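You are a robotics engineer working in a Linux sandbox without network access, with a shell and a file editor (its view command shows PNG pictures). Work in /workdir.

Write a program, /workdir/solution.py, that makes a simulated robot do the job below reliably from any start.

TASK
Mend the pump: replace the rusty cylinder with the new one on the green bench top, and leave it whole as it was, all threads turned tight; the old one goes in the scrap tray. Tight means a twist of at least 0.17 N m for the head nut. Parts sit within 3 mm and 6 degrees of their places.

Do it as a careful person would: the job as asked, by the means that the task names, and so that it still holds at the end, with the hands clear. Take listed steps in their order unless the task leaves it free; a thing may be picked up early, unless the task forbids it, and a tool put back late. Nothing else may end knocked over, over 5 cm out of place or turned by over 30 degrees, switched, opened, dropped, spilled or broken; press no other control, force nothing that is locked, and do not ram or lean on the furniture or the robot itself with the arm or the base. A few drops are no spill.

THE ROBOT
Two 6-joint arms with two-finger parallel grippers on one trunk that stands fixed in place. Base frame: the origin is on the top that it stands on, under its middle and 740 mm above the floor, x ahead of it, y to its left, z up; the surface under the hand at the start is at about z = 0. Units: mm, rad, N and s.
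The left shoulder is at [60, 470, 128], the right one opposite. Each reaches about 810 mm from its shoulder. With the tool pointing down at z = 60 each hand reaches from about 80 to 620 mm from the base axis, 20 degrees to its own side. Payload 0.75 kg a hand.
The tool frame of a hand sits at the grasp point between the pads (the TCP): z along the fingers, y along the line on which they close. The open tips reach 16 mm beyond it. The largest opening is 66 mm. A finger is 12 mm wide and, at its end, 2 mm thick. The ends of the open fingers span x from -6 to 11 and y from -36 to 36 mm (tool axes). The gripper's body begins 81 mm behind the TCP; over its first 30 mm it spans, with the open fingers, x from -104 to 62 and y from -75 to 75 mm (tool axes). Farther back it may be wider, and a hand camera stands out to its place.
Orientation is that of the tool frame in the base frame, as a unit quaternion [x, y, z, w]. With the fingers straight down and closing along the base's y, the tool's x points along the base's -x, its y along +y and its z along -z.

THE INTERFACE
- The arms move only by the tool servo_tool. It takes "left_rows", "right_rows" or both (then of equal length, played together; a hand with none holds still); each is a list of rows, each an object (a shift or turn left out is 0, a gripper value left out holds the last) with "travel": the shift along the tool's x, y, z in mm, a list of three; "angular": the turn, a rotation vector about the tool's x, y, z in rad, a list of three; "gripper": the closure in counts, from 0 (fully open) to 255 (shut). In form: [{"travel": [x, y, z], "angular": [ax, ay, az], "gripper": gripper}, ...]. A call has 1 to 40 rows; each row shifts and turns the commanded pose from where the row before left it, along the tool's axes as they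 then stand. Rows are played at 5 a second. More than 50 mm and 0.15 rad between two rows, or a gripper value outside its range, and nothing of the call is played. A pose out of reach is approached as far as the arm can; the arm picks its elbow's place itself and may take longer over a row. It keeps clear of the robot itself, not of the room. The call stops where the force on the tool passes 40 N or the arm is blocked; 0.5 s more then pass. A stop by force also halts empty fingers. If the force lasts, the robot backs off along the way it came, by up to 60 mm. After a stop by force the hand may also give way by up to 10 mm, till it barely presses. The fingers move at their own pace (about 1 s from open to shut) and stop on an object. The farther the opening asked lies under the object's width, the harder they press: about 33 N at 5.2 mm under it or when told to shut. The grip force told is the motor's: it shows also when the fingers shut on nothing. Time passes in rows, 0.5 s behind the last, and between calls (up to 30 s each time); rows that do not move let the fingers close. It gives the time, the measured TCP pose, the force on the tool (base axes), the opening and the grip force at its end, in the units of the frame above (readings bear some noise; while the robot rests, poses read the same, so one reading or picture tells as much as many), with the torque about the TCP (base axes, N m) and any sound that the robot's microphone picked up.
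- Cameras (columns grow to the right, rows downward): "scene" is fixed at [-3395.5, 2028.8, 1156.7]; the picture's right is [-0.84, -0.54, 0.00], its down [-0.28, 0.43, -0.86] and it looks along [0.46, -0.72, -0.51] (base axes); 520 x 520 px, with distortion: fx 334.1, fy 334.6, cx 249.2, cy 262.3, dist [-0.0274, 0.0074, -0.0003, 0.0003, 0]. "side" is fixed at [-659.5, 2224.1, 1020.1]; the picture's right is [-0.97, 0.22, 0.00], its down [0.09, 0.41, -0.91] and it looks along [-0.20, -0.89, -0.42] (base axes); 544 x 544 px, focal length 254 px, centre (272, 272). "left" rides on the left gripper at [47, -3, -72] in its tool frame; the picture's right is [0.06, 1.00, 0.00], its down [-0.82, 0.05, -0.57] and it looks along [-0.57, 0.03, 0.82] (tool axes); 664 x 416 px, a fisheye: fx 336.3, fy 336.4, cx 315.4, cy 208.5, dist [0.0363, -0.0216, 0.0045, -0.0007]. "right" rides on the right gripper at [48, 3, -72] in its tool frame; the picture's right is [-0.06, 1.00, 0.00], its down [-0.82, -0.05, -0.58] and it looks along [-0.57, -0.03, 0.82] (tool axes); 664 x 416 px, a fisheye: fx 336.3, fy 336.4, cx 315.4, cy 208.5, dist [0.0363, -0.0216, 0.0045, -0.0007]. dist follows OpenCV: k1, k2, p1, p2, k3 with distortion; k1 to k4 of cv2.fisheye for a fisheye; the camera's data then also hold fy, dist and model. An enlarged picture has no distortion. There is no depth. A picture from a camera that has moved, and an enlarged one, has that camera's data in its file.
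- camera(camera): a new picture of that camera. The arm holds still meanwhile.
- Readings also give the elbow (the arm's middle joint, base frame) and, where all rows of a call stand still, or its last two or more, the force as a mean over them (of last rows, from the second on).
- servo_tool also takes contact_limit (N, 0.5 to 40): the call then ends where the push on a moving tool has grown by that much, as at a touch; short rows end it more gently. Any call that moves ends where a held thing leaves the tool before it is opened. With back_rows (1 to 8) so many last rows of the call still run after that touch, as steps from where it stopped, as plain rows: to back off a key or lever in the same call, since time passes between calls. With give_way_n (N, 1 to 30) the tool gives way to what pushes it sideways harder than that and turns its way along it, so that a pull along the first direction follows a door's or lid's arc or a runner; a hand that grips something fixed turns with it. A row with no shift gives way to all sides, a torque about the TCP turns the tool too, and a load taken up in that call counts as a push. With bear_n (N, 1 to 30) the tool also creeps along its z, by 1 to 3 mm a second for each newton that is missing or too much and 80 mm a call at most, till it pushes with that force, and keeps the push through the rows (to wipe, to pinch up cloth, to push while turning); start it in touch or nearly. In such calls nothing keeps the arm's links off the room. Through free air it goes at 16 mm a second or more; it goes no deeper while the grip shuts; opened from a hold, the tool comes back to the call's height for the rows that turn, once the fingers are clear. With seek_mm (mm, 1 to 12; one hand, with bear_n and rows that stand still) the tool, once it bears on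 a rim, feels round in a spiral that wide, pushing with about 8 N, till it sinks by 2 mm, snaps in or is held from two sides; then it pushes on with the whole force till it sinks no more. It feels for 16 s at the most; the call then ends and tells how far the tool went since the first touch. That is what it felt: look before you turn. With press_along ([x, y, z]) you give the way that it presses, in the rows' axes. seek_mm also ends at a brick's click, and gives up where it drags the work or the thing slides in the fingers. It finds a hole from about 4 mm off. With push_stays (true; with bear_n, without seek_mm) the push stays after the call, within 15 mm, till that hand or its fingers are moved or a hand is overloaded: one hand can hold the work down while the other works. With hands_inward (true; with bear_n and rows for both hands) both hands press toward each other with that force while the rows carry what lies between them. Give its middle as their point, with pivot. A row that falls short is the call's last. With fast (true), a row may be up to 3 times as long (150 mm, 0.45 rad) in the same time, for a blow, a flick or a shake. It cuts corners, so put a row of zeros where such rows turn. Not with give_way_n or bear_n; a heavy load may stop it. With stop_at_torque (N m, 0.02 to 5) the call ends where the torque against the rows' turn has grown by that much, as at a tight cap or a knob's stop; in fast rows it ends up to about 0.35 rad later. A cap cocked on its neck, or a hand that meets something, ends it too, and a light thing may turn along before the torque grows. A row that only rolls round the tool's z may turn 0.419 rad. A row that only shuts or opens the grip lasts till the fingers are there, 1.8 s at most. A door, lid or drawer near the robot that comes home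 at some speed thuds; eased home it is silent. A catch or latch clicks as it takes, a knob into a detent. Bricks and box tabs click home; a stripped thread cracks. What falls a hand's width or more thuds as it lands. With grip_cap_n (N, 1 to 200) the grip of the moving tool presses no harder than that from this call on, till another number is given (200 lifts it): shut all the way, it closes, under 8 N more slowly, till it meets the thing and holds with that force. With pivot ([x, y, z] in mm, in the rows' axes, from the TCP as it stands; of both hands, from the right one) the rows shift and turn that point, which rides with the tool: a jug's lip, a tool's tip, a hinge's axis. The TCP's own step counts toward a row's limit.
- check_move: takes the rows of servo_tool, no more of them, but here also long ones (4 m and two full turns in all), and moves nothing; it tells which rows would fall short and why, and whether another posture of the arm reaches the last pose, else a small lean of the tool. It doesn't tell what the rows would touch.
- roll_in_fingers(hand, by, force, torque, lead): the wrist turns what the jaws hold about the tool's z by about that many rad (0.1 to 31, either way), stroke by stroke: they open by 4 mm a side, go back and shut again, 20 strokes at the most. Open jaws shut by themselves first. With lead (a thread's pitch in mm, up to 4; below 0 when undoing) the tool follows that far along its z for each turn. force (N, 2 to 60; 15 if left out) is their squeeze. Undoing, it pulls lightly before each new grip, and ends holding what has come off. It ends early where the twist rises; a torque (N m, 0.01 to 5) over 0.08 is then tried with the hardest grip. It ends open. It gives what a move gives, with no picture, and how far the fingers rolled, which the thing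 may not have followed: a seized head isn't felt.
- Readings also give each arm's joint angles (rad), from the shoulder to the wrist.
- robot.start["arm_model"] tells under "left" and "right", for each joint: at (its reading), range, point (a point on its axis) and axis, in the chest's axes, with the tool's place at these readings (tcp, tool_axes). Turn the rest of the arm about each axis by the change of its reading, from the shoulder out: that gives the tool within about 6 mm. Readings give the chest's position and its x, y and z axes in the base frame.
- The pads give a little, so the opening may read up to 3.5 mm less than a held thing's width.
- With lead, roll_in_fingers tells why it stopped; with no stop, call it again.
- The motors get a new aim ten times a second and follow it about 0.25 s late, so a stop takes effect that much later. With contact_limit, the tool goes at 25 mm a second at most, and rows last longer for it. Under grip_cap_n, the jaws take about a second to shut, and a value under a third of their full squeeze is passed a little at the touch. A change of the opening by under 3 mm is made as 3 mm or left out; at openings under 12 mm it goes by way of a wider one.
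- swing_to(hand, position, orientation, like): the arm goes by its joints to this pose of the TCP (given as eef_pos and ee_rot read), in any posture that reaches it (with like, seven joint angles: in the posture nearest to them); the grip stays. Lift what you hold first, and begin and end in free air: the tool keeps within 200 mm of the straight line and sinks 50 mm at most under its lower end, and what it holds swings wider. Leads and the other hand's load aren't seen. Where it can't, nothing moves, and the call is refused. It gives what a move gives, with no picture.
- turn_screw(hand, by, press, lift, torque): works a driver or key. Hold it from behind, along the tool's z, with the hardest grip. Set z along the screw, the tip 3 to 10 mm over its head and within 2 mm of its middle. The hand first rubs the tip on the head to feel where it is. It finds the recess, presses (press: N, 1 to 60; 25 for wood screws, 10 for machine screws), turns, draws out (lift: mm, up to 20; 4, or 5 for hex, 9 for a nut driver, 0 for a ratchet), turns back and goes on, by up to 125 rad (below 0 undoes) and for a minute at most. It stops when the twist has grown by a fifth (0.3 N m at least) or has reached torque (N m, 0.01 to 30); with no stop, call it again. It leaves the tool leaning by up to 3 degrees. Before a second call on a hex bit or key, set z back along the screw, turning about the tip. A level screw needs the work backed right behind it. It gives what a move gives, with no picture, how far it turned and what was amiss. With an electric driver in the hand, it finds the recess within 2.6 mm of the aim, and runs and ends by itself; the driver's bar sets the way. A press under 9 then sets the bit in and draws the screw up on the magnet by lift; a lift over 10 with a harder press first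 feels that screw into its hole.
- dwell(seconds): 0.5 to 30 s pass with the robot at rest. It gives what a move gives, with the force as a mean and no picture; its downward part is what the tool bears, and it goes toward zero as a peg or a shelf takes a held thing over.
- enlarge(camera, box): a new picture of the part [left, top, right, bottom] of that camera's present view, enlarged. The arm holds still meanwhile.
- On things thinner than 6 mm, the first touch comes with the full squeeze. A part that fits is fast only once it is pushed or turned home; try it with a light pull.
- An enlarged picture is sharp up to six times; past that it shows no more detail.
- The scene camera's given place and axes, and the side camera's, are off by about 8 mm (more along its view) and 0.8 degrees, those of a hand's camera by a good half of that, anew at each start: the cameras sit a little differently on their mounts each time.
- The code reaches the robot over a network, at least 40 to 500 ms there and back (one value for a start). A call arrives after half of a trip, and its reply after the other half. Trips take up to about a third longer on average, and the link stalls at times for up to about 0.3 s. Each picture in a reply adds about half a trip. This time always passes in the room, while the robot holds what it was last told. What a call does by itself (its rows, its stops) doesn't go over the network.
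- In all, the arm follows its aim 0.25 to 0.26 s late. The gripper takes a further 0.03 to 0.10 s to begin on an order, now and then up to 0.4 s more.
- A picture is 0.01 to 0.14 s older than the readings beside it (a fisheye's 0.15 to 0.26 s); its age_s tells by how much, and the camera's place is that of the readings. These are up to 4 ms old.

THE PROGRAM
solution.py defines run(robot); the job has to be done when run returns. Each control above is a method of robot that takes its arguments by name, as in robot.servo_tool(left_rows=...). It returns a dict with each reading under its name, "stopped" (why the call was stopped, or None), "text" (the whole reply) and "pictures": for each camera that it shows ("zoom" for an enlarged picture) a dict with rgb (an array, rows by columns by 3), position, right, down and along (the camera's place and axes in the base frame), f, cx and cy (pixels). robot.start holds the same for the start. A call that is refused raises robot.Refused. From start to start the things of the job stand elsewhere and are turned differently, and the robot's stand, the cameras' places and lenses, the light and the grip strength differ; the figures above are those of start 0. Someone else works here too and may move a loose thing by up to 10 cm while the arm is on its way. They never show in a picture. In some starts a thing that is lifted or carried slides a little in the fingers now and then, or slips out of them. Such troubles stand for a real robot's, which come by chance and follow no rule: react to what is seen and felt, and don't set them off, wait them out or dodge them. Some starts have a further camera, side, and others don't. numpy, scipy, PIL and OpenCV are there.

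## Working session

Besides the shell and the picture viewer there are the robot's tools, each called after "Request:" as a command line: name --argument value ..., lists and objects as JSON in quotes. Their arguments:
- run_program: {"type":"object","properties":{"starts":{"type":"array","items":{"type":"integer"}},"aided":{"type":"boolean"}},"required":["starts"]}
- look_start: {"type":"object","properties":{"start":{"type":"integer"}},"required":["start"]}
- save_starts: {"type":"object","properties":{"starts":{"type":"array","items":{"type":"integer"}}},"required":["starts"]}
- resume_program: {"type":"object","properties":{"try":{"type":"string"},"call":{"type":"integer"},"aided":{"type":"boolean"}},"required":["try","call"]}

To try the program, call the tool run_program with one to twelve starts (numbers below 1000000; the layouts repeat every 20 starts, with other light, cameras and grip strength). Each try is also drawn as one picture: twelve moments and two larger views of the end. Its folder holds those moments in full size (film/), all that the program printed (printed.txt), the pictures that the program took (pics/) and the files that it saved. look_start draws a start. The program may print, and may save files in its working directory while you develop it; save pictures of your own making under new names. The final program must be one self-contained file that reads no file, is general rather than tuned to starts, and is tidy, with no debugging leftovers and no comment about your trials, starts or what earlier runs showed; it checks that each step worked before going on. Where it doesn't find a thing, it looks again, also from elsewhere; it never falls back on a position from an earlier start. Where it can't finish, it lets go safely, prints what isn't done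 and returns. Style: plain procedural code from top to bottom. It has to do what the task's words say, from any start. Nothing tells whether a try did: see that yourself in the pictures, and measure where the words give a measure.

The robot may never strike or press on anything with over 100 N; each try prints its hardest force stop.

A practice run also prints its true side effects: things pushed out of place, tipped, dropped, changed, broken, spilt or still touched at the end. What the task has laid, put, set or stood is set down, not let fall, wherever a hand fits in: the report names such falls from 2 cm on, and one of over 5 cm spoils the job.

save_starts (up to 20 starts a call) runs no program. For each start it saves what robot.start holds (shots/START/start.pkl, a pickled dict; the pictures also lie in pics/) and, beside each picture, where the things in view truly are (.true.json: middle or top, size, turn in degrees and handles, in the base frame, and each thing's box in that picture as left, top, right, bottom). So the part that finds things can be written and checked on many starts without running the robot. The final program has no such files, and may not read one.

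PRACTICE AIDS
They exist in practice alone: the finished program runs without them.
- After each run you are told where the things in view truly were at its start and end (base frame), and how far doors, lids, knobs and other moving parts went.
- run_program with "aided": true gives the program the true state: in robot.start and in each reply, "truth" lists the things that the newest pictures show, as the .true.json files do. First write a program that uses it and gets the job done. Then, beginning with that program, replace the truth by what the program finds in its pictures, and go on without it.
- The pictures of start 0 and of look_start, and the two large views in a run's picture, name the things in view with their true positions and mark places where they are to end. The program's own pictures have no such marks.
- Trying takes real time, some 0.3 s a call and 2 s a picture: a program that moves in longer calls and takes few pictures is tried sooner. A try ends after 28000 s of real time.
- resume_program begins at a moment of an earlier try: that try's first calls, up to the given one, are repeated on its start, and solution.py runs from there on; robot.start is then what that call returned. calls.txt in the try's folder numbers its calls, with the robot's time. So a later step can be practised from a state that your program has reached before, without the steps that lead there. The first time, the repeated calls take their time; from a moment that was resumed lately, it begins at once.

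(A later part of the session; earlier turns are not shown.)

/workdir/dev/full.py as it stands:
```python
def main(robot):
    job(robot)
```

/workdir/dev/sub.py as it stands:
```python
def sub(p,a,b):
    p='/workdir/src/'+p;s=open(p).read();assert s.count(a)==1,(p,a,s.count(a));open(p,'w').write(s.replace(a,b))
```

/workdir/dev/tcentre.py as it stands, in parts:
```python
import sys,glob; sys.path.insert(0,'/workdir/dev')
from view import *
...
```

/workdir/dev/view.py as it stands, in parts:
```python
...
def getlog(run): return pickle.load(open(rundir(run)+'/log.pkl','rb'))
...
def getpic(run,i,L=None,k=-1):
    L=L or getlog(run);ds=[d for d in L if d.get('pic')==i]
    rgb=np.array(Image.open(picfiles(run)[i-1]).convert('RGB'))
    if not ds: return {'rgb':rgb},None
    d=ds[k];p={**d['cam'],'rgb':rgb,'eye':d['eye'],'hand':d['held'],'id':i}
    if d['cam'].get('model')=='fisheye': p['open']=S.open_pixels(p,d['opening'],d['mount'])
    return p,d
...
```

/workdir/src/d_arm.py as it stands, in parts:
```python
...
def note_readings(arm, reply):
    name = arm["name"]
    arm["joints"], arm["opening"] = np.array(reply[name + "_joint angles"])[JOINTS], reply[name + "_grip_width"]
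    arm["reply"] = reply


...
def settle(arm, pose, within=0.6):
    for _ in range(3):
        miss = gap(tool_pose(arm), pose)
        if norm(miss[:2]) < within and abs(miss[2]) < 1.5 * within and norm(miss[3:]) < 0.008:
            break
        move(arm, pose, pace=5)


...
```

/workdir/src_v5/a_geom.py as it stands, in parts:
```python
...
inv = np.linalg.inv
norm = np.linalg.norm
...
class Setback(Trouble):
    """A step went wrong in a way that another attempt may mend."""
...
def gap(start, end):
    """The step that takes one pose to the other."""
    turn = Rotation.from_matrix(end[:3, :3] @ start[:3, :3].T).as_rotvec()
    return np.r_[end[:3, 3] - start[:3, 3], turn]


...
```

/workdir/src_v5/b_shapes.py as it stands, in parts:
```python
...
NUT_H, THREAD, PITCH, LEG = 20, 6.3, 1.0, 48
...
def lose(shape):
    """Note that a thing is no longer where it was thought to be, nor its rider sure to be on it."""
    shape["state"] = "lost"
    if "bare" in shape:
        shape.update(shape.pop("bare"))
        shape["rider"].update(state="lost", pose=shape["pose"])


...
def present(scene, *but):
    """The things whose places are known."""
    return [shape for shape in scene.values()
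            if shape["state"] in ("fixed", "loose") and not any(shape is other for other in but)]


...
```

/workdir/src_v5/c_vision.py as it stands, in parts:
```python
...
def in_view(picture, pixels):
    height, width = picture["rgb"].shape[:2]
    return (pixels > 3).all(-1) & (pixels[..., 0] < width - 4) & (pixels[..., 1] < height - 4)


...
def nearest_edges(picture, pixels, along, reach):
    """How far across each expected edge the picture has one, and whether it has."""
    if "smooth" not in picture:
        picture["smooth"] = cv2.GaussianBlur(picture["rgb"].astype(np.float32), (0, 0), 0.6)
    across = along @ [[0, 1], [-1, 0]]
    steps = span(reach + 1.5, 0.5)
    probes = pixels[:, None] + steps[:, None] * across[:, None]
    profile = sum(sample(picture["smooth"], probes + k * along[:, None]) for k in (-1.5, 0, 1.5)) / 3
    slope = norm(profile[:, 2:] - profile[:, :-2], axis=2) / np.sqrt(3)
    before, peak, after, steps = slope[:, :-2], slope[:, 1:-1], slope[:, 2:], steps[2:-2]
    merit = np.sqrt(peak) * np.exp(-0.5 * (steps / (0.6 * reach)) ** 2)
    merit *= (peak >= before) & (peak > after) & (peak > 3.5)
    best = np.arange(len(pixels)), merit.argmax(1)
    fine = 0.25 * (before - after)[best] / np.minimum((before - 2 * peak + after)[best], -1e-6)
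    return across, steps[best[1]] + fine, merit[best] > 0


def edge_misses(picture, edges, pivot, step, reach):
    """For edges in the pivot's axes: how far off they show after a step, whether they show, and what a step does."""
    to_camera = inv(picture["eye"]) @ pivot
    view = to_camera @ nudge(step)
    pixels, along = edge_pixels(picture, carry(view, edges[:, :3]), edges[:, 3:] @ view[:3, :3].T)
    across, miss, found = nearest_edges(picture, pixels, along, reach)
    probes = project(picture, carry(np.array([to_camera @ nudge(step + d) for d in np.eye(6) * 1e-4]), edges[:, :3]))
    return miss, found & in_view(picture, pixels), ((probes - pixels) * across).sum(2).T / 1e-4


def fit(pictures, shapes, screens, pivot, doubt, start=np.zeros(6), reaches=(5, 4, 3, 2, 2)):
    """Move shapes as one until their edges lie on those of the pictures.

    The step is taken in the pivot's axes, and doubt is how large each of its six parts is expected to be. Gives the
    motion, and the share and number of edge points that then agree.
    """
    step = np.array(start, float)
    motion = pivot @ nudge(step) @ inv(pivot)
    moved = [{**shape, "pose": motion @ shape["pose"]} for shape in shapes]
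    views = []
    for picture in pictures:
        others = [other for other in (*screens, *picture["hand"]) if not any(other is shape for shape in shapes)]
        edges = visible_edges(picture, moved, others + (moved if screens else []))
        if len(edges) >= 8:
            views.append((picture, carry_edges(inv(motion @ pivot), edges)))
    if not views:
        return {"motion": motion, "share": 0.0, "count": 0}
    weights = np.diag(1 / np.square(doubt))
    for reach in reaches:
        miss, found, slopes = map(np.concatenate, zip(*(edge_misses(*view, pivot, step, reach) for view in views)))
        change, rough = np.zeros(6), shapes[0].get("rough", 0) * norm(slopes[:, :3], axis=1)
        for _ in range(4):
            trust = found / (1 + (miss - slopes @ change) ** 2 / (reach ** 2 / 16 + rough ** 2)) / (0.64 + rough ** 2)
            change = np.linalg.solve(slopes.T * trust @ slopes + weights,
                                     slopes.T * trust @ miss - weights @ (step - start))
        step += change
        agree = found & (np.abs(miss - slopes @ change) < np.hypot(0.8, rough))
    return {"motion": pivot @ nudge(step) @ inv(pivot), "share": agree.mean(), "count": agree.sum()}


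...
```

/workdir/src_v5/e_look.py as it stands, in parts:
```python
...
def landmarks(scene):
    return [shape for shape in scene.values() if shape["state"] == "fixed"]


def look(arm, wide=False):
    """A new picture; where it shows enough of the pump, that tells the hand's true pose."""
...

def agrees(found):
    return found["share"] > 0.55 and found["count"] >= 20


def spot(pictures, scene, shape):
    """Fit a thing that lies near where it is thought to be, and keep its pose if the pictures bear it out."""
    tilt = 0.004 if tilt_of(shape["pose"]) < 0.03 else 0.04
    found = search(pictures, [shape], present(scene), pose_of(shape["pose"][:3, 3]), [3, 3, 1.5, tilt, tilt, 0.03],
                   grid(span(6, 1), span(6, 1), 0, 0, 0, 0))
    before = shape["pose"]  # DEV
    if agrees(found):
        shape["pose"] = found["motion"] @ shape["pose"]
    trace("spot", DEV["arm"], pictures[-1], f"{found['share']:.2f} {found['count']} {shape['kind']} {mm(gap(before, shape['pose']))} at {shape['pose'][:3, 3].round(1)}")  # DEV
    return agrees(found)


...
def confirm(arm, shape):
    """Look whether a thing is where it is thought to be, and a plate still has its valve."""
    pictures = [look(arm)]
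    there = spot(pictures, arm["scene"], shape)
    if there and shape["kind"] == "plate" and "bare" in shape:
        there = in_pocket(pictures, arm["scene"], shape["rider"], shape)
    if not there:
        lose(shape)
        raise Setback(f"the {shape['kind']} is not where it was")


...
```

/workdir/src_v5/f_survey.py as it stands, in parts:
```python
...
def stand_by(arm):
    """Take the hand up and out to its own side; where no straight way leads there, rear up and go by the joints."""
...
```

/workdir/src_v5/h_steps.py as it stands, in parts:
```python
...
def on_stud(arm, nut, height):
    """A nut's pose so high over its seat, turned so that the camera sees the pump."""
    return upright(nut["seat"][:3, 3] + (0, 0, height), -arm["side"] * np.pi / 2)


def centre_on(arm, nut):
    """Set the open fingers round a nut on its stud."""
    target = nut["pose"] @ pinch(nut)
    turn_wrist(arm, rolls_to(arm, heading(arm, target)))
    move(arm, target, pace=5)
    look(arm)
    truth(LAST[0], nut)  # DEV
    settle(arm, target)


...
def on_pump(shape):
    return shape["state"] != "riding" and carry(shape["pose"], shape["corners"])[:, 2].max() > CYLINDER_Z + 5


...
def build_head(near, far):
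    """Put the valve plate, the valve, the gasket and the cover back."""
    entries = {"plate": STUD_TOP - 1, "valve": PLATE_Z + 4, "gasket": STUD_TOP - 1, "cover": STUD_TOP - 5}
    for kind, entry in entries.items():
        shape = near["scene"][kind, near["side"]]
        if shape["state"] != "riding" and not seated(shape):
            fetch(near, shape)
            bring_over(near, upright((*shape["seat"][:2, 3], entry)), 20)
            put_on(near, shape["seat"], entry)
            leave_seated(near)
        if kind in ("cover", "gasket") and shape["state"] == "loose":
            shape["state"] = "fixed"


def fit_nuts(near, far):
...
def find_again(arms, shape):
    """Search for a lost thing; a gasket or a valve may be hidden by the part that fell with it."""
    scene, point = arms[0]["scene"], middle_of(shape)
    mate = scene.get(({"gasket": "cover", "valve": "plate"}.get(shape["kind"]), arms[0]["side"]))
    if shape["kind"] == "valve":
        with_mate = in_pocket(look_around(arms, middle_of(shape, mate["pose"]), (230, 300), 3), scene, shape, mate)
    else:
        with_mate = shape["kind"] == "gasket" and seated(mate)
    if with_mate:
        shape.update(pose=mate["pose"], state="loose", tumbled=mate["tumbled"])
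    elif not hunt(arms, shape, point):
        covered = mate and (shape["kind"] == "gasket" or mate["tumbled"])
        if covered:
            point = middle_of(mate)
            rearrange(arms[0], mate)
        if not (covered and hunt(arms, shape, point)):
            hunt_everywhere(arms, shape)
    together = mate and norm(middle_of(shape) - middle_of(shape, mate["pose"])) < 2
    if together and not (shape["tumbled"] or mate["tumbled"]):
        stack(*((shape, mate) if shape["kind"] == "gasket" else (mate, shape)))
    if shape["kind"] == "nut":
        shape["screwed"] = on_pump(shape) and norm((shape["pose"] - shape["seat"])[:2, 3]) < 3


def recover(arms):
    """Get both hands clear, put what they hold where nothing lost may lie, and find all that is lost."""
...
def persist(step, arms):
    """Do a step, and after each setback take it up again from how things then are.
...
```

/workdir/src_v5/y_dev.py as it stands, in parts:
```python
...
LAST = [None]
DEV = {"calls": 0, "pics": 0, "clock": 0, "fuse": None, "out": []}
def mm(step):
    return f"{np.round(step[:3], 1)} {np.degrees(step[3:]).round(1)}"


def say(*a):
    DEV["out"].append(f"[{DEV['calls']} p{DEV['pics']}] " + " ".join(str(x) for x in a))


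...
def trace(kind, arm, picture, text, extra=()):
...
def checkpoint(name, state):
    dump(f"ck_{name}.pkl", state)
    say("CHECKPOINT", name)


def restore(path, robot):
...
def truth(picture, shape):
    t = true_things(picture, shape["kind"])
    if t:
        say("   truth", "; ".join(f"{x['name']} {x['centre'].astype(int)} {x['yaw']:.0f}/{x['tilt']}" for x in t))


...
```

```bash
cd /workdir; cp -r src src_v6; cd dev; cat > /tmp/p1.py <<'EOF'
import sys; sys.path.insert(0,'/workdir/dev')
from sub import sub
sub('c_vision.py','''    """How far across each expected edge the picture has one, and whether it has."""''','''    """How far across each expected edge the picture has one, whether it has, and whether glare would hide one."""''')
sub('c_vision.py','''    return across, steps[best[1]] + fine, merit[best] > 0
''','''    return across, steps[best[1]] + fine, merit[best] > 0, profile.min((1, 2)) > 240
''')
sub('c_vision.py','''    """For edges in the pivot's axes: how far off they show after a step, whether they show, and what a step does."""''',
'''    """For edges in the pivot's axes: how far off they show after a step, if they do or can, and what a step does."""''')
sub('c_vision.py','''    across, miss, found = nearest_edges(''','''    across, miss, found, glare = nearest_edges(''')
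sub('c_vision.py','''    return miss, found & in_view(picture, pixels), ((probes''','''    return miss, found & in_view(picture, pixels), found | ~glare, ((probes''')
sub('c_vision.py','''        miss, found, slopes = map(np.concatenate, zip(*(edge_misses(*view, pivot, step, reach) for view in views)))
''','''        misses = [edge_misses(*view, pivot, step, reach) for view in views]
        miss, found, plain, slopes = map(np.concatenate, zip(*misses))
''')
sub('c_vision.py','''"share": agree.mean(), "count"''','''"share": agree.sum() / max(plain.sum(), 1), "count"''')
EOF
cat sub.py; python3 /tmp/p1.py; cd ..; cat build.sh; ./build.sh dev/full.py
cat > dev/tglare.py <<'EOF'
import sys,glob; sys.path.insert(0,'/workdir/dev')
from view import *
run='070_start414';L=getlog(run)
for d in L:
    if d['kind']=='locate' and d['hand']=='left' and d['pic']<106:
        p,_=getpic(run,d['pic'],L,0)
        scene=d['scene']
        f=S.fit([p],S.landmarks(scene),S.present(scene),p['eye'],S.HAND_DOUBT)
        print(d['pic'],d['text'][:8],'->',round(f['share'],2),f['count'],S.mm(S.gap(p['eye'],S.inv(f['motion'])@p['eye'])))
EOF
python3 dev/tglare.py | awk '$3>25'
```

```text
def sub(p,a,b):
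    p='/workdir/src/'+p;s=open(p).read();assert s.count(a)==1,(p,a,s.count(a));open(p,'w').write(s.replace(a,b))
#!/bin/bash
# usage: build.sh experiment.py
cd /workdir
cat src/[a-h]_*.py "$1" src/y_dev.py > solution.py && python3 -m py_compile solution.py
10 0.64 473 -> 0.67 475 [-0.  0.  0.] [0. 0. 0.]
11 0.58 256 -> 0.58 248 [ 0.   1.2 -0.1] [-0.1 -0.1 -0.2]
12 0.63 414 -> 0.66 409 [ 0.  -0.1 -0. ] [0. 0. 0.]
13 0.67 74  -> 0.89 76 [ 0.1  0.2 -0.3] [-0. -0. -0.]
14 0.63 107 -> 0.79 106 [-0.  -0.1  0. ] [ 0. -0.  0.]
16 0.62 149 -> 0.69 150 [ 0.  -0.1 -0.1] [ 0.  0. -0.]
22 0.53 165 -> 0.54 165 [-0.7  0.1  0.2] [ 0.3  0.1 -0.1]
23 0.65 179 -> 0.69 183 [ 0.  -0.1  0. ] [ 0.1  0.  -0. ]
24 0.76 294 -> 0.77 298 [-0. -0.  0.] [ 0. -0.  0.]
25 0.66 295 -> 0.7 298 [-0. -0.  0.] [ 0. -0.  0.]
28 0.63 230 -> 0.69 245 [ 0.2  0.7 -0.1] [-0.1  0.1  0.1]
29 0.76 238 -> 0.78 240 [-0.  0. -0.] [-0. -0.  0.]
30 0.76 215 -> 0.78 215 [ 0.1 -0.1  0.1] [ 0.1  0.  -0. ]
31 0.79 240 -> 0.81 241 [-0.   0.1  0. ] [-0. -0.  0.]
34 0.80 264 -> 0.81 263 [ 0. -0.  0.] [0. 0. 0.]
35 0.75 179 -> 0.79 181 [-0.1  0.1 -0.1] [-0.1 -0.  -0. ]
36 0.58 33  -> 0.83 25 [ 0.2 -0.4 -0.1] [ 0.1 -0.  -0. ]
39 0.68 166 -> 0.82 172 [ 0.2  0.4 -0.2] [-0.1  0.  -0. ]
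40 0.61 116 -> 0.71 115 [-0. -0. -0.] [ 0. -0.  0.]
41 0.67 40  -> 0.76 25 [-0.1 -0.6  0.4] [ 0.   0.  -0.1]
44 0.57 178 -> 0.67 178 [-0.7  0.5  0.5] [-0.1 -0.2 -0. ]
45 0.59 160 -> 0.68 160 [-0.9 -0.1  0.2] [-0.  -0.2  0.2]
46 0.55 105 -> 0.8 105 [1.  0.1 1.3] [-0.1  0.2 -0.1]
62 0.81 52  -> 0.9 52 [ 0.1 -0.4  0.2] [ 0.1  0.  -0. ]
63 0.50 30  -> 0.74 20 [ 0.   0.  -0.5] [0.  0.1 0. ]
65 0.76 50  -> 0.85 50 [-0.1 -0.1  0.1] [ 0.1  0.  -0. ]
66 0.79 57  -> 0.92 59 [-0.1 -0.9 -0.2] [ 0.1 -0.   0. ]
67 0.73 46  -> 0.82 46 [-0.3 -0.8 -0.4] [ 0.  -0.1  0. ]
68 0.52 78  -> 0.76 78 [0.2 0.5 0.9] [0.1 0.1 0.1]
72 0.80 52  -> 0.85 50 [0.2 0.4 0.6] [ 0.   0.1 -0. ]
73 0.58 32  -> 0.78 21 [0.1 0.2 0.1] [0.  0.  0.1]
75 0.75 91  -> 0.79 90 [-0.1 -0.  -0.1] [-0. -0.  0.]
79 0.65 289 -> 0.68 292 [-0.   0.2 -0.1] [-0. -0. -0.]
80 0.59 239 -> 0.61 239 [ 0.1 -0.4  0.4] [ 0.1 -0.2  0. ]
81 0.63 239 -> 0.65 245 [ 0.1  0.2 -0.1] [-0.  0. -0.]
82 0.64 285 -> 0.65 282 [ 0.   0.1 -0.2] [-0. -0. -0.]
83 0.60 242 -> 0.63 249 [-0.  -0.1  0. ] [0. 0. 0.]
84 0.64 246 -> 0.63 237 [ 0.  -0.   0.1] [0. 0. 0.]
85 0.68 276 -> 0.68 270 [-0.  0. -0.] [-0. -0.  0.]
86 0.64 225 -> 0.65 226 [-0.  0.  0.] [ 0. -0.  0.]
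87 0.64 206 -> 0.66 211 [ 0.  0. -0.] [-0.  0. -0.]
88 0.63 197 -> 0.65 199 [-0.  -0.   0.1] [0. 0. 0.]
89 0.73 157 -> 0.76 163 [ 0.2  0.2 -0.1] [-0.1  0.1 -0. ]
90 0.69 162 -> 0.71 165 [-0.  -0.4  0.1] [0.1 0.  0.1]
91 0.59 172 -> 0.66 172 [ 0.5 -0.4  0.5] [0.4 0.1 0. ]
92 0.60 159 -> 0.65 156 [0.  0.1 0. ] [-0.  0. -0.]
93 0.66 239 -> 0.68 237 [-0.1 -0.  -0.1] [-0.  -0.1 -0. ]
94 0.65 274 -> 0.65 270 [ 0.   0.1 -0. ] [-0.  0. -0.]
95 0.64 287 -> 0.67 286 [ 0.   0.  -0.1] [-0.  0. -0.]
96 0.65 262 -> 0.67 269 [ 0. -0.  0.] [0. 0. 0.]
97 0.66 254 -> 0.67 252 [0. 0. 0.] [ 0.  0. -0.]
98 0.67 260 -> 0.69 261 [-0. -0.  0.] [ 0. -0. -0.]
99 0.65 232 -> 0.66 230 [-0.   0.  -0.1] [-0. -0. -0.]
100 0.67 244 -> 0.67 242 [ 0.  -0.   0.1] [0. 0. 0.]
101 0.62 182 -> 0.63 180 [ 0.1 -0.1  0.2] [ 0.1  0.  -0. ]
102 0.58 149 -> 0.59 149 [-0.1  0.3 -0.6] [-0.1  0.1 -0.3]
103 0.57 168 -> 0.59 168 [ 0.2 -0.5 -0.1] [ 0.2  0.1 -0. ]
104 0.59 152 -> 0.6 152 [ 0.3  0.3 -0.6] [-0.   0.1 -0.1]
105 0.66 221 -> 0.67 219 [-0.   0.1 -0.2] [-0.1 -0.1 -0. ]
```

```bash
cd /workdir; cat > /tmp/p2.py <<'EOF'
import sys; sys.path.insert(0,'/workdir/dev')
from sub import sub
sub('h_steps.py','''        if kind in ("cover", "gasket") and shape["state"] == "loose":
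            shape["state"] = "fixed"
''','''        if kind in ("cover", "gasket") and shape["state"] == "loose":
            within_play = norm((shape["pose"] - shape["seat"])[:2, 3]) < 1.5
            shape.update(state="fixed", pose=shape["pose" if within_play else "seat"])
''')
sub('h_steps.py','''    """Put the valve plate, the valve, the gasket and the cover back."""''','''    """Put the valve plate, the valve, the gasket and the cover back; the last two then serve as landmarks."""''')
sub('h_steps.py','''    """Set the open fingers round a nut on its stud."""''','''    """Set the open fingers round a nut, and look that it stands on its stud."""''')
sub('h_steps.py','''    look(arm)
    truth(LAST[0], nut)  # DEV
    settle(arm, target)
''','''    if not spot([look(arm)], arm["scene"], nut, 0.72):
        lose(nut)
        raise Setback("a nut does not stand on its stud")
    truth(LAST[0], nut)  # DEV
    settle(arm, target)
''')
sub('e_look.py','''def agrees(found):
    return found["share"] > 0.55 and found["count"] >= 20


def spot(pictures, scene, shape):''','''def agrees(found, share=0.55):
    return found["share"] > share and found["count"] >= 20


def spot(pictures, scene, shape, share=0.55):''')
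sub('e_look.py','''    if agrees(found):
        shape["pose"] = found["motion"] @ shape["pose"]
    trace("spot"''','''    if agrees(found, share):
        shape["pose"] = found["motion"] @ shape["pose"]
    trace("spot"''')
sub('e_look.py','''round(1)}")  # DEV
    return agrees(found)
''','''round(1)}")  # DEV
    return agrees(found, share)
''')
EOF
python3 /tmp/p2.py; cat res.sh; cat dev/full.py; ./res.sh 070_start414 call405 fit_nuts; sed -n 80,140p src/y_dev.py
```

```text
#!/bin/bash
# usage: res.sh RUN CHECKPOINT FIRST_STEP [LAST_STEP]
d=$(ls -d /workdir/runs/$1* | head -1)
cat > /workdir/dev/resume.py <<F
def main(robot):
    arms = DEV["arms"] = restore("$d/ck_$2.pkl", robot)
    names = [step.__name__ for step in STEPS]
    try:
        recover(arms)
    except Setback as s:
        say("SETBACK in recover", s)
        recover(arms)
    for step in STEPS[names.index("$3"):names.index("${4:-fit_pipe}") + 1]:
        persist(step, arms)
        checkpoint(step.__name__, arms)
    for arm in arms:
        stand_by(arm)
    print("done")
F
/workdir/build.sh dev/resume.py
def main(robot):
    job(robot)
    with open(path, "rb") as f:
        p = pickle.Unpickler(f)
        p.persistent_load = lambda i: robot
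        state, DEV["origin"] = p.load()
        for arm in state:
            arm.setdefault("stops", 0)
            arm.setdefault("bench", {}).setdefault("wall", 315)
            arm["bench"].setdefault("edge", -215)
            for v in arm.get("scene", {}).values():
                for k, x in (pump_body() if v["kind"] == "body" else globals()[v["kind"] + "_shape"](np.eye(4))).items():
                    v.setdefault(k, x)
        return state


ALIAS = {"nut": ["head nut"], "gasket": ["head gasket", "head cover"], "cover": ["head cover"], "plate": ["valve plate", "outlet valve"],
         "valve": ["outlet valve"], "pipe": ["copper pipe"], "cylinder": ["cylinder", "rusty cylinder"], "tray": ["scrap tray"]}


def set_origin(arm):
    o = -arm["calibration"][:2]
    DEV["origin"] = np.array([round((o[0] - 25) / 50) * 50 + 25, round((o[1] - 30) / 50) * 50 + 30, 0])
    say("origin", DEV["origin"], o)


def true_things(picture, kind):
    t = picture.get("truth") or []
    if isinstance(t, dict):
        t = t.get("things", [])
    o = DEV.get("origin", np.zeros(3))
    t = [{**x, "centre": np.subtract(x["centre"], o)} for x in t if x["name"] in ALIAS[kind]]
    return [x for x in t if abs(x["centre"][1] + 95) > 2 or kind == "pipe" or x["centre"][2] < 120 or x["tilt"] > 3]


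def truth(picture, shape):
    t = true_things(picture, shape["kind"])
    if t:
        say("   truth", "; ".join(f"{x['name']} {x['centre'].astype(int)} {x['yaw']:.0f}/{x['tilt']}" for x in t))


def slack(arm):
    return f"F {arm['reply'][arm['name'] + '_ft_force']} slack {((arm['aim'] - arm['joints']) * 1000).round().astype(int)} open {arm['opening']}"


job = run
STEPS = (park_pipe, strip_head, scrap_cylinder, fit_cylinder, build_head, fit_nuts, fit_pipe)


def run(robot):
    try:
        main(Spy(robot))
    except BaseException as e:
        say(traceback.format_exc())
        print("EXC", repr(e)[:100])
    LOG.append({"kind": "end", "pics": DEV["pics"]})
    pickle.dump(LOG, open("log.pkl", "wb"))
    open("dev.txt", "w").write("\n".join(DEV["out"]) + "\n")
```

```bash
cd /workdir; sed -n 450,458p runs/070_start414/calls.txt; cat > dev/tnut.py <<'EOF'
def main(robot):
    arms = DEV["arms"] = restore("/workdir/runs/070_start414/ck_call478.pkl", robot)
    for arm in arms:
        note_readings(arm, robot.start)
        arm["aim"], arm["stops"] = arm["joints"], 0
    scene = arms[0]["scene"]
    scene["gasket", 1]["pose"] = scene["gasket", 1]["seat"]
    nut = scene["nut", 1, -1]
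    nut["pose"] = on_stud(arms[0], nut, THREAD)
    try:
        centre_on(arms[0], nut)
    except Setback as s:
        say("SETBACK", s)
    recover(arms)
    for step in (fit_nuts, fit_pipe):
        persist(step, arms)
        checkpoint(step.__name__, arms)
    for arm in arms:
        stand_by(arm)
    print("done")
EOF
./build.sh dev/tnut.py
```

```text
450 967.7 s servo_tool
451 968.6 s servo_tool
452 970.3 s servo_tool
453 970.4 s camera
454 972.4 s servo_tool
455 975.7 s servo_tool
456 979.1 s servo_tool
457 982.8 s servo_tool
458 986.3 s servo_tool
```

Request:
resume_program --try "070_start414" --call 452

```text
start 414: the program ran to its end; ended at 2131 s after 463 calls; force stops 1, the hardest at 46 N; side effects: pump nut0 on the floor; picture: runs/071_start414/film.png
truly, at the start (base frame, mm): cylinder middle [70.0, -255.0, 25.0], turned 145.0 degrees; valve plate middle [125.0, 125.0, 154.0], turned -90.0 degrees; head gasket middle [125.0, 125.0, 160.0], turned -90.0 degrees; head cover middle [125.0, 125.0, 176.0], turned -90.0 degrees; cylinder middle [125.0, -65.0, 125.0], turned -90.0 degrees; valve plate middle [125.0, -65.0, 154.0], turned -90.0 degrees; head gasket middle [125.0, -65.0, 160.0], turned -90.0 degrees; head cover middle [125.0, -65.0, 175.0], turned -90.0 degrees; head nut middle [164.0, 125.0, 194.0], turned -90.0 degrees; head nut middle [164.0, -65.0, 194.0], turned -90.0 degrees; rusty cylinder middle [125.0, 125.0, 125.0], turned -90.0 degrees; pump scrap top [283.0, 216.0, 4.0], turned -81.0 degrees; scrap tray middle [283.0, 216.0, 13.0], turned -81.0 degrees; leaflet middle [330.0, -208.0, 133.0], turned -94.0 degrees
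truly, at the end (base frame, mm): cylinder middle [125.0, 124.0, 125.0], turned -173.0 degrees; valve plate middle [126.0, 126.0, 154.0], turned -90.0 degrees; head gasket middle [126.0, 124.0, 160.0], turned -90.0 degrees; head cover middle [126.0, 124.0, 176.0], turned -90.0 degrees; cylinder middle [125.0, -65.0, 125.0], turned -90.0 degrees; valve plate middle [125.0, -65.0, 154.0], turned -90.0 degrees; head gasket middle [125.0, -65.0, 160.0], turned -90.0 degrees; head cover middle [125.0, -65.0, 175.0], turned -90.0 degrees; copper pipe middle [126.0, -64.0, 189.0], turned 180.0 degrees; head nut middle [314.0, 103.0, 10.0], turned -58.0 degrees; head nut middle [86.0, -65.0, 194.0], turned -90.0 degrees; head nut middle [164.0, -65.0, 194.0], turned -90.0 degrees; rusty cylinder middle [282.0, 216.0, 29.0], turned -90.0 degrees; leaflet middle [330.0, -208.0, 133.0], turned -94.0 degrees; scrap tray middle [283.0, 216.0, 13.0], turned -81.0 degrees
Setback: a nut does not stand on its stud.
Setback: the nut lies where no hand gets at it.
Setback: stopped in row 8 (left hand): the force on the tool passed its limit at 46 N (the readings are from after the stop); the commanded pose is now the measured one.
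Setback: the nut lies where no hand gets at it.
Setback: the nut is not where it was.
Setback: the nut is not where it was.
Setback: the nut is not where it was.
Setback: the nut lies where no hand gets at it.
Setback: the nut lies where no hand gets at it.
Setback: the nut lies where no hand gets at it.
EXC Trouble('there were too many setbacks')
```

```bash
cd /workdir; grep -vE "truth|locate" runs/071_start414/dev.txt | cut -c1-200 | head -70; python3 dev/view.py 071_start414 x.png 4 0.72 1-16
```

```text
[3 p1]    spot left 0.61 33 nut [0. 0. 0.] [0. 0. 0.] at [-39.   95.  190.3]
[3 p1] SETBACK a nut does not stand on its stud
[18 p5]   guess nut 4 0.65 0.38 [-39.  80. 199.] 58
[27 p8] closely nut 3 0.69 0.46 [-39.  81. 199.] 62
[27 p8]    found left 
[36 p10] close in nut [ 0.2  0.7 -1.8] [ 0.2  0.  -0.2]
[37 p10]   ! servo_tool  ['heard: thud, thud']
[50 p11]    spot left 0.37 26 nut [0. 0. 0.] [0. 0. 0.] at [-39.   95.  190.3]
[50 p11] SETBACK fit_nuts a nut does not stand on its stud
[50 p11] CHECKPOINT call50
[65 p15]   guess nut 4 0.61 0.28 [ -2.  97. 189.] 37
[74 p18] closely nut 3 0.51 0.28 [  6.  93. 196.] 38
[74 p18]   guess nut 4 0.67 0.20 [ 238. -305.   27.] 99
[78 p19] closely nut 1 0.65 0.18 [ 238. -295.   37.] 117
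[78 p19]   guess nut 4 0.71 0.11 [ 18.  64. 171.] 65
[88 p22] closely nut 3 0.71 0.22 [60. 57.  9.] 84
[88 p22]    found left 
[89 p22] SETBACK fit_nuts the nut lies where no hand gets at it
[89 p22] CHECKPOINT call89
[101 p26]   guess nut 4 0.85 0.08 [-118. -240.    4.] 89
[111 p29] closely nut 3 0.08 0.05 [-117. -227.   14.] 27
[111 p29]   guess nut 4 0.44 0.21 [183.  77.  33.] 52
[111 p29]   guess nut 4 0.43 0.20 [ -2.  96. 191.] 50
[111 p29]   guess nut 4 0.36 0.17 [  2. 100. 194.] 24
[111 p29]   guess nut 4 0.31 0.14 [ -1.  95. 192.] 56
[124 p33]   guess nut 4 0.52 0.21 [61. 53. 14.] 102
[133 p36] closely nut 3 0.50 0.22 [57. 54. 18.] 74
[133 p36]   guess nut 4 0.58 0.14 [  12. -177.   98.] 51
[143 p39] closely nut 3 0.50 0.19 [  36. -166.   18.] 99
[143 p39]   guess nut 4 0.48 0.28 [ 74.  98. 178.] 1
[143 p39]   guess nut 4 0.49 0.20 [ 71. 126. 189.] 2
[143 p39]   guess nut 4 0.49 0.20 [62. 36. 21.] 102
[143 p39]   guess nut 4 0.49 0.14 [ 60. 116. 179.] 8
[143 p39]   guess nut 4 0.45 0.18 [63. 86. 16.] 111
[143 p39]   guess nut 4 0.43 0.24 [ 362. -266.   10.] 112
[143 p39]   guess nut 4 0.39 0.21 [ 354. -267.   19.] 74
[143 p39]   guess nut 4 0.35 0.12 [186.  78.  38.] 31
[143 p39]   guess nut 4 0.38 0.24 [ 372. -280.    8.] 78
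[157 p43]   guess nut 4 0.68 0.28 [ -4.  74. 184.] 49
[166 p46] closely nut 3 0.65 0.19 [ -7.  67. 175.] 59
[166 p46]   guess nut 4 0.70 0.22 [128. -27.  20.] 117
[175 p49] closely nut 3 0.54 0.40 [137. -26.  10.] 62
[175 p49]   guess nut 4 0.60 0.27 [ 62. 159.  14.] 106
[185 p52] closely nut 3 0.63 0.25 [ 60. 158.   9.] 80
[185 p52]    found left 
[188 p52] set right nut left width 22.6 pick -24.0 set -60.0 tilt 80.0 to 0.0 [ 95. 295.   0.] fails 0.0
[190 p53]    spot left 0.98 63 nut [ 0.   1.1 -0.2] [ 0.4 11.4  0. ] at [ 45.  159.1   5.7]
[192 p54]    spot left 0.92 60 nut [-0.6 -0.4 -0.1] [0.3 5.9 1.3] at [ 44.4 158.7   5.6]
[193 p54]   ! servo_tool stopped in row 8 (left hand): the force on the tool passed its limit at 46 N (the readings are from after the stop); the commanded pose is now the measured one []
[193 p54] SETBACK fit_nuts stopped in row 8 (left hand): the force on the tool passed its limit at 46 N (the readings are from after the stop); the commanded pose is now the measured one
[193 p54] CHECKPOINT call193
[196 p54] SETBACK fit_nuts the nut lies where no hand gets at it
[196 p54] CHECKPOINT call196
[208 p58]   guess nut 4 0.55 0.26 [ 61. 158.  10.] 111
[217 p61] closely nut 3 0.64 0.25 [ 60. 157.   7.] 72
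[217 p61]    found left 
[220 p61] set right nut left width 22.6 pick -29.0 set -45.0 tilt 72.0 to 0.0 [110. 295.   0.] fails 0.0
[222 p62]    spot left 0.58 11 nut [0. 0. 0.] [0. 0. 0.] at [ 45.9 157.4   2.5]
[222 p62] SETBACK fit_nuts the nut is not where it was
[222 p62] CHECKPOINT call222
[237 p66]   guess nut 4 0.55 0.15 [ -0.  94. 191.] 76
[246 p69] closely nut 3 0.51 0.27 [  3.  96. 190.] 46
[246 p69]   guess nut 4 0.59 0.11 [-50. 105. 138.] 71
[255 p72] closely nut 3 0.67 0.19 [-40. 117. 104.] 56
[255 p72]   guess nut 4 0.49 0.19 [-32.  45. 177.] 43
[255 p72]   guess nut 4 0.51 0.14 [  7. 104. 184.] 51
[255 p72]   guess nut 4 0.00 0.00 [-17.  79. 161.] 33
[267 p76]   guess nut 4 0.61 0.27 [ 61. 137.  11.] 113
[276 p79] closely nut 3 0.49 0.30 [ 64. 133.  15.] 132
[276 p79]   guess nut 4 0.56 0.23 [ 77. 154. 193.] 16
```

View /workdir/v/x.png

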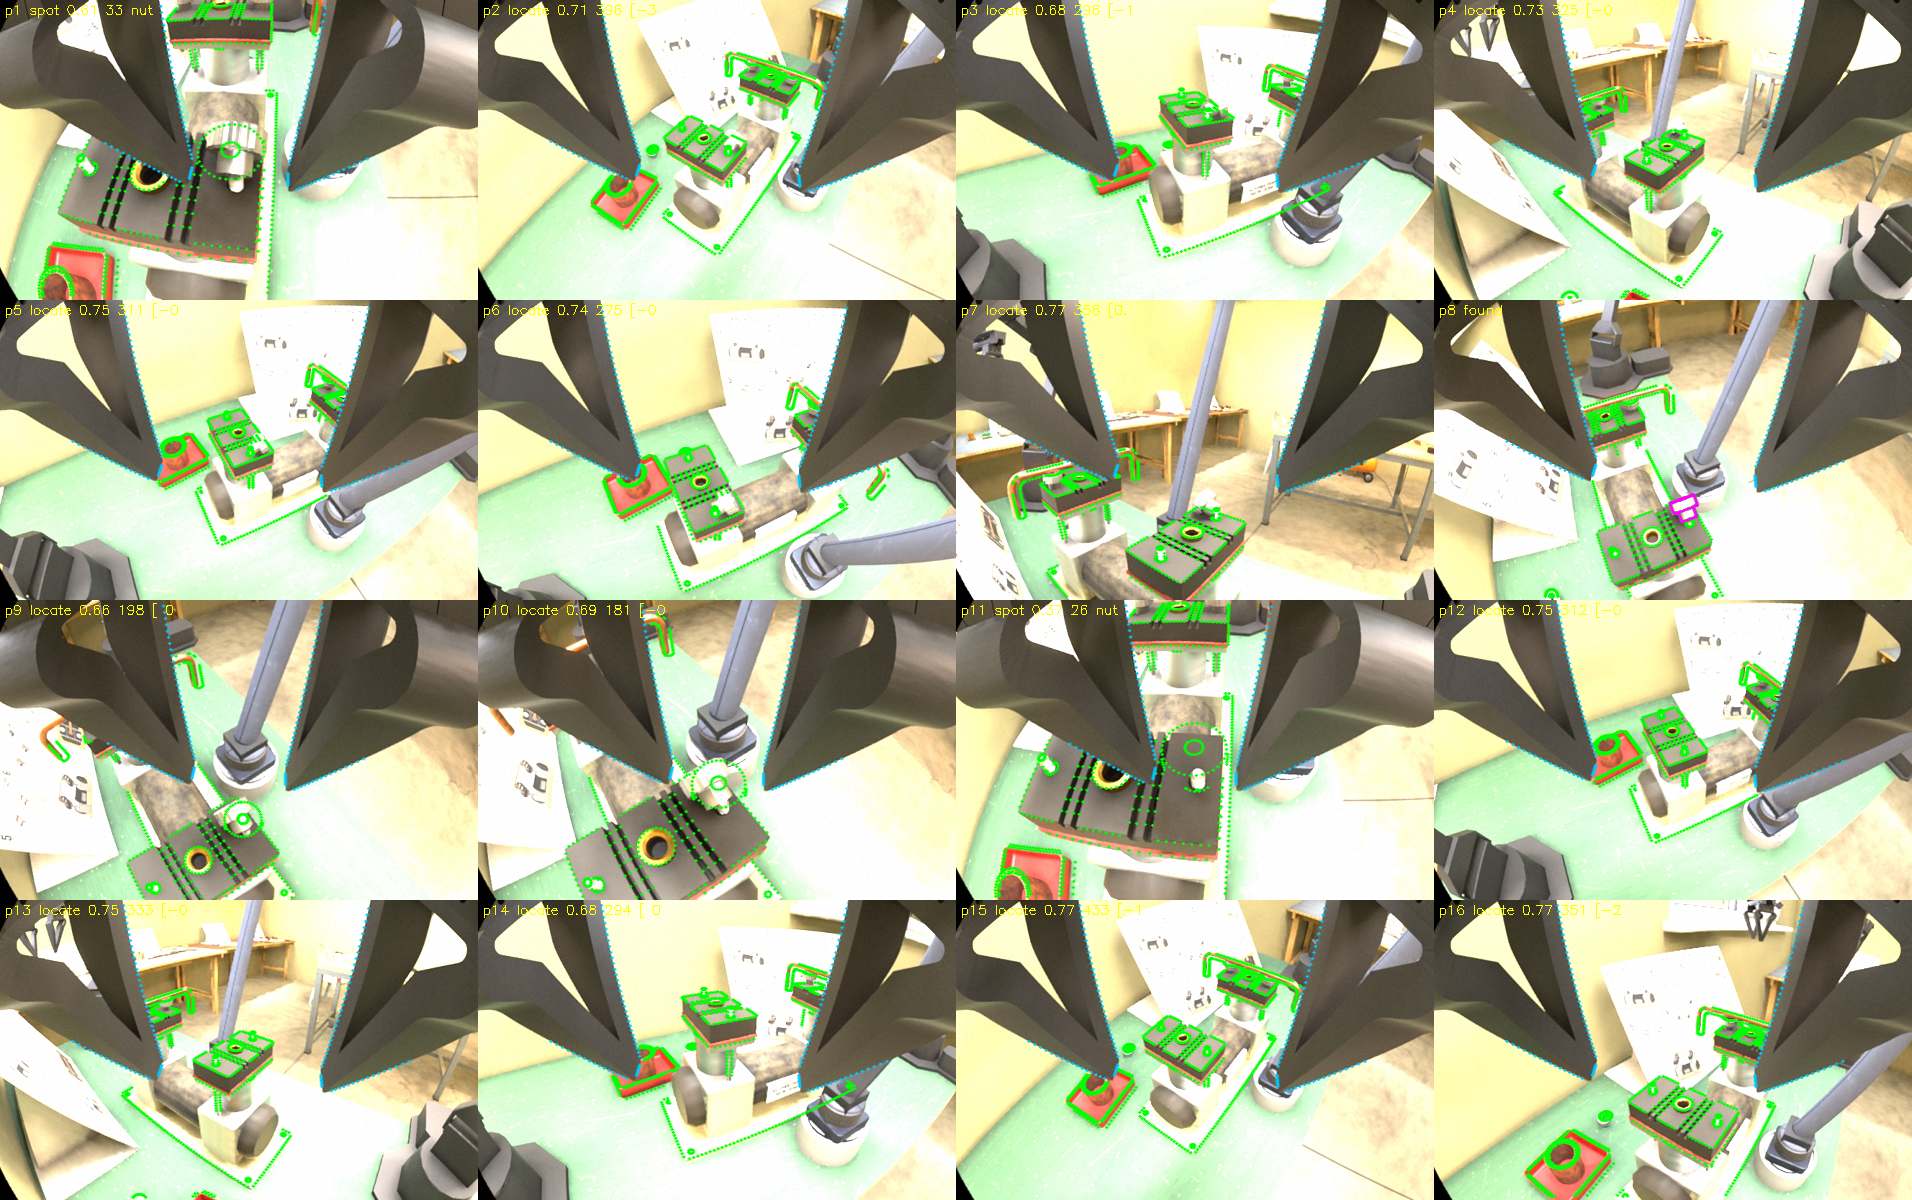

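```bash
cd /workdir; python3 dev/view.py 071_start414 x.png 3 0.95 50 51 52 53 54 54:raw 59 60 61
```

```text
(no output)
```

View /workdir/v/x.png

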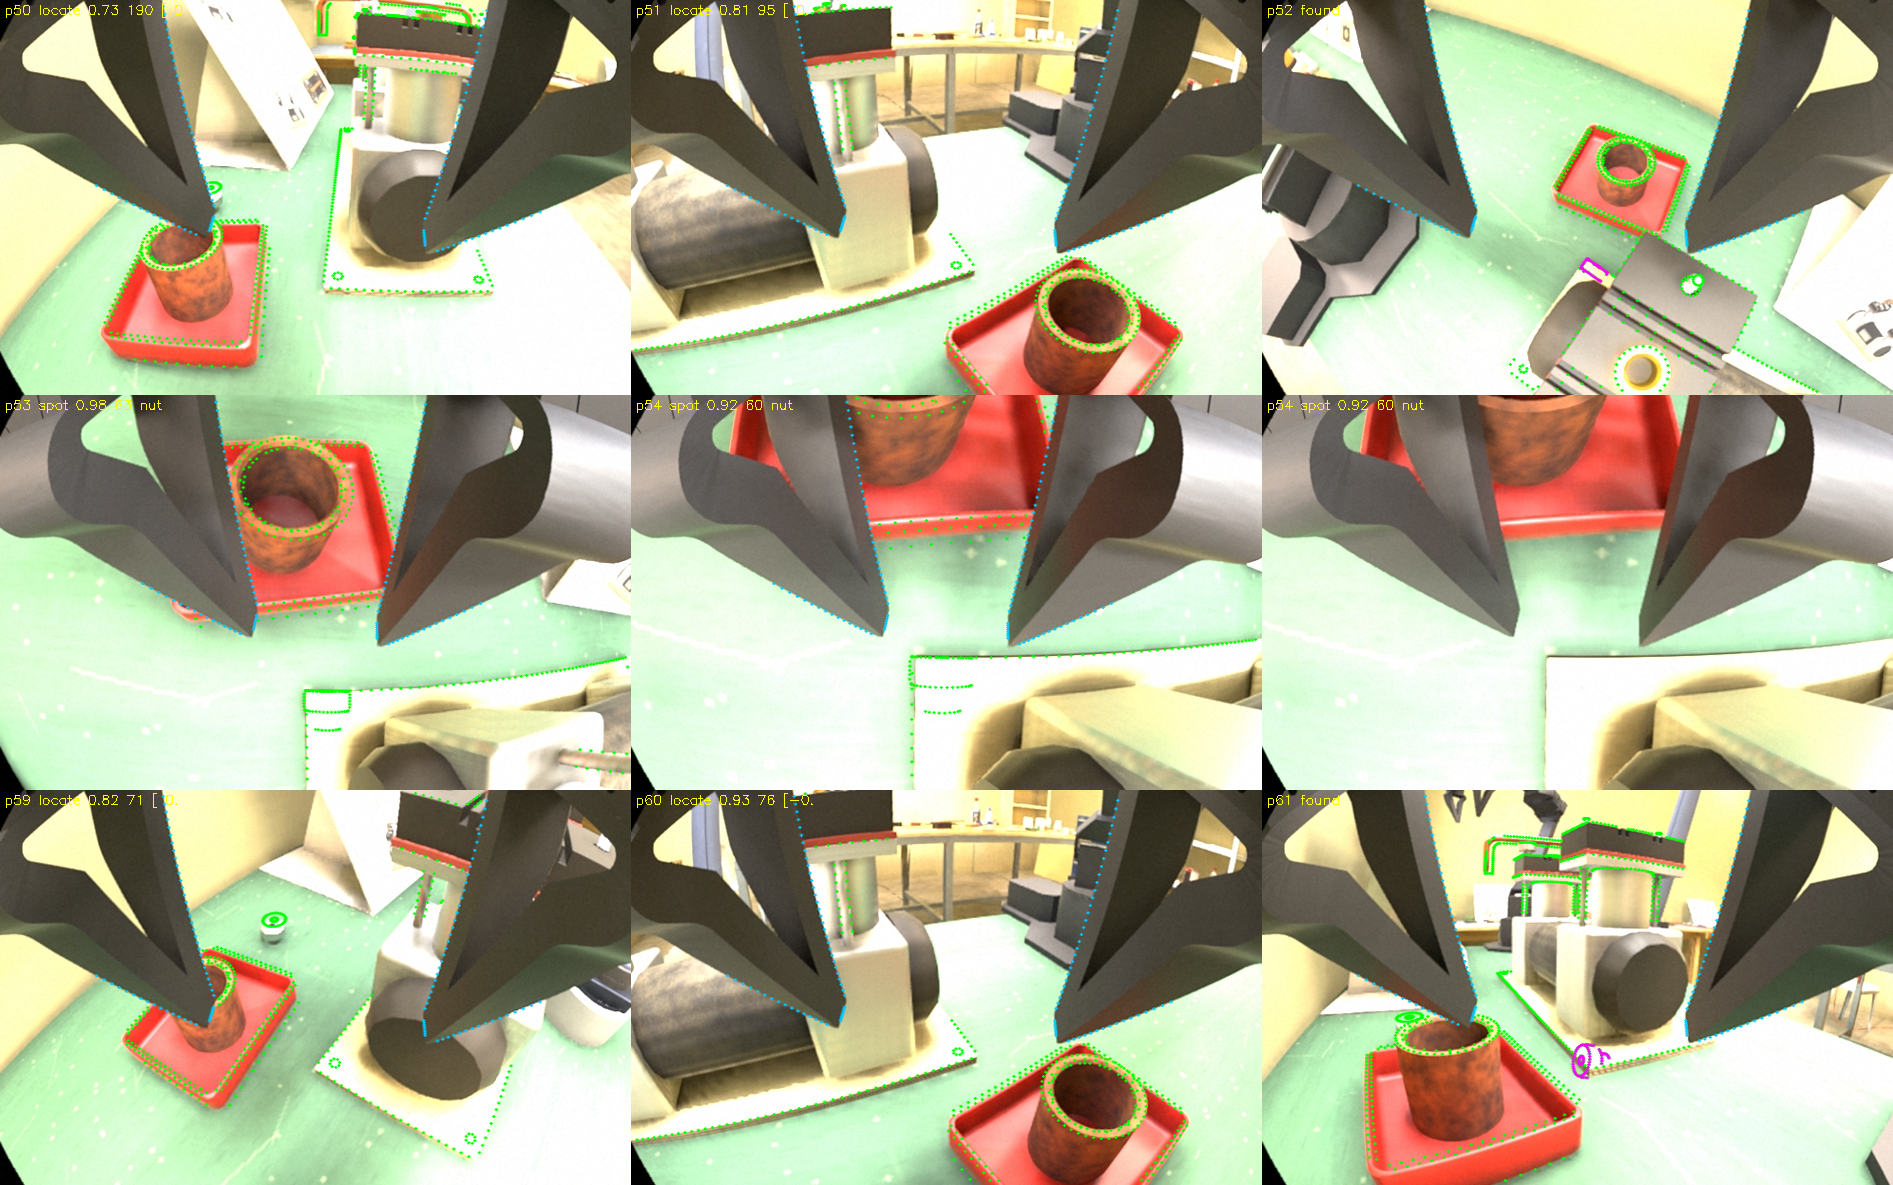

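```bash
cd /workdir; cp src_v6/c_vision.py src/c_vision.py; cat > /tmp/p3.py <<'EOF'
import sys; sys.path.insert(0,'/workdir/dev')
from sub import sub
sub('h_steps.py','''        shape["screwed"] = on_pump(shape) and norm((shape["pose"] - shape["seat"])[:2, 3]) < 3
''','''        shape["screwed"] = on_pump(shape) and not shape["tumbled"] and norm((shape["pose"] - shape["seat"])[:2, 3]) < 4
''')
EOF
python3 /tmp/p3.py; ./build.sh dev/tnut.py
```

```text
(no output)
```

Request:
resume_program --try "070_start414" --call 452

```text
start 414: the program ran to its end; ended at 1587 s after 328 calls; force stops 0; side effects: none; picture: runs/072_start414/film.png
truly, at the start (base frame, mm): cylinder middle [70.0, -255.0, 25.0], turned 145.0 degrees; valve plate middle [125.0, 125.0, 154.0], turned -90.0 degrees; head gasket middle [125.0, 125.0, 160.0], turned -90.0 degrees; head cover middle [125.0, 125.0, 176.0], turned -90.0 degrees; cylinder middle [125.0, -65.0, 125.0], turned -90.0 degrees; valve plate middle [125.0, -65.0, 154.0], turned -90.0 degrees; head gasket middle [125.0, -65.0, 160.0], turned -90.0 degrees; head cover middle [125.0, -65.0, 175.0], turned -90.0 degrees; head nut middle [164.0, 125.0, 194.0], turned -90.0 degrees; head nut middle [164.0, -65.0, 194.0], turned -90.0 degrees; rusty cylinder middle [125.0, 125.0, 125.0], turned -90.0 degrees; pump scrap top [283.0, 216.0, 4.0], turned -81.0 degrees; scrap tray middle [283.0, 216.0, 13.0], turned -81.0 degrees; leaflet middle [330.0, -208.0, 133.0], turned -94.0 degrees
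truly, at the end (base frame, mm): cylinder middle [125.0, 124.0, 125.0], turned -173.0 degrees; valve plate middle [126.0, 126.0, 154.0], turned -90.0 degrees; head gasket middle [126.0, 124.0, 160.0], turned -90.0 degrees; head cover middle [125.0, 124.0, 175.0], turned -90.0 degrees; cylinder middle [125.0, -65.0, 125.0], turned -90.0 degrees; valve plate middle [125.0, -65.0, 154.0], turned -90.0 degrees; head gasket middle [125.0, -65.0, 160.0], turned -90.0 degrees; head cover middle [125.0, -65.0, 175.0], turned -90.0 degrees; copper pipe middle [125.0, 30.0, 203.0], turned -90.0 degrees; head nut middle [86.0, 125.0, 194.0], turned -26.0 degrees; head nut middle [164.0, 125.0, 194.0], turned 57.0 degrees; head nut middle [86.0, -65.0, 194.0], turned -90.0 degrees; head nut middle [164.0, -65.0, 194.0], turned -90.0 degrees; rusty cylinder middle [282.0, 216.0, 29.0], turned -90.0 degrees; pump scrap top [283.0, 216.0, 4.0], turned -81.0 degrees; leaflet middle [330.0, -208.0, 133.0], turned -94.0 degrees
done
```

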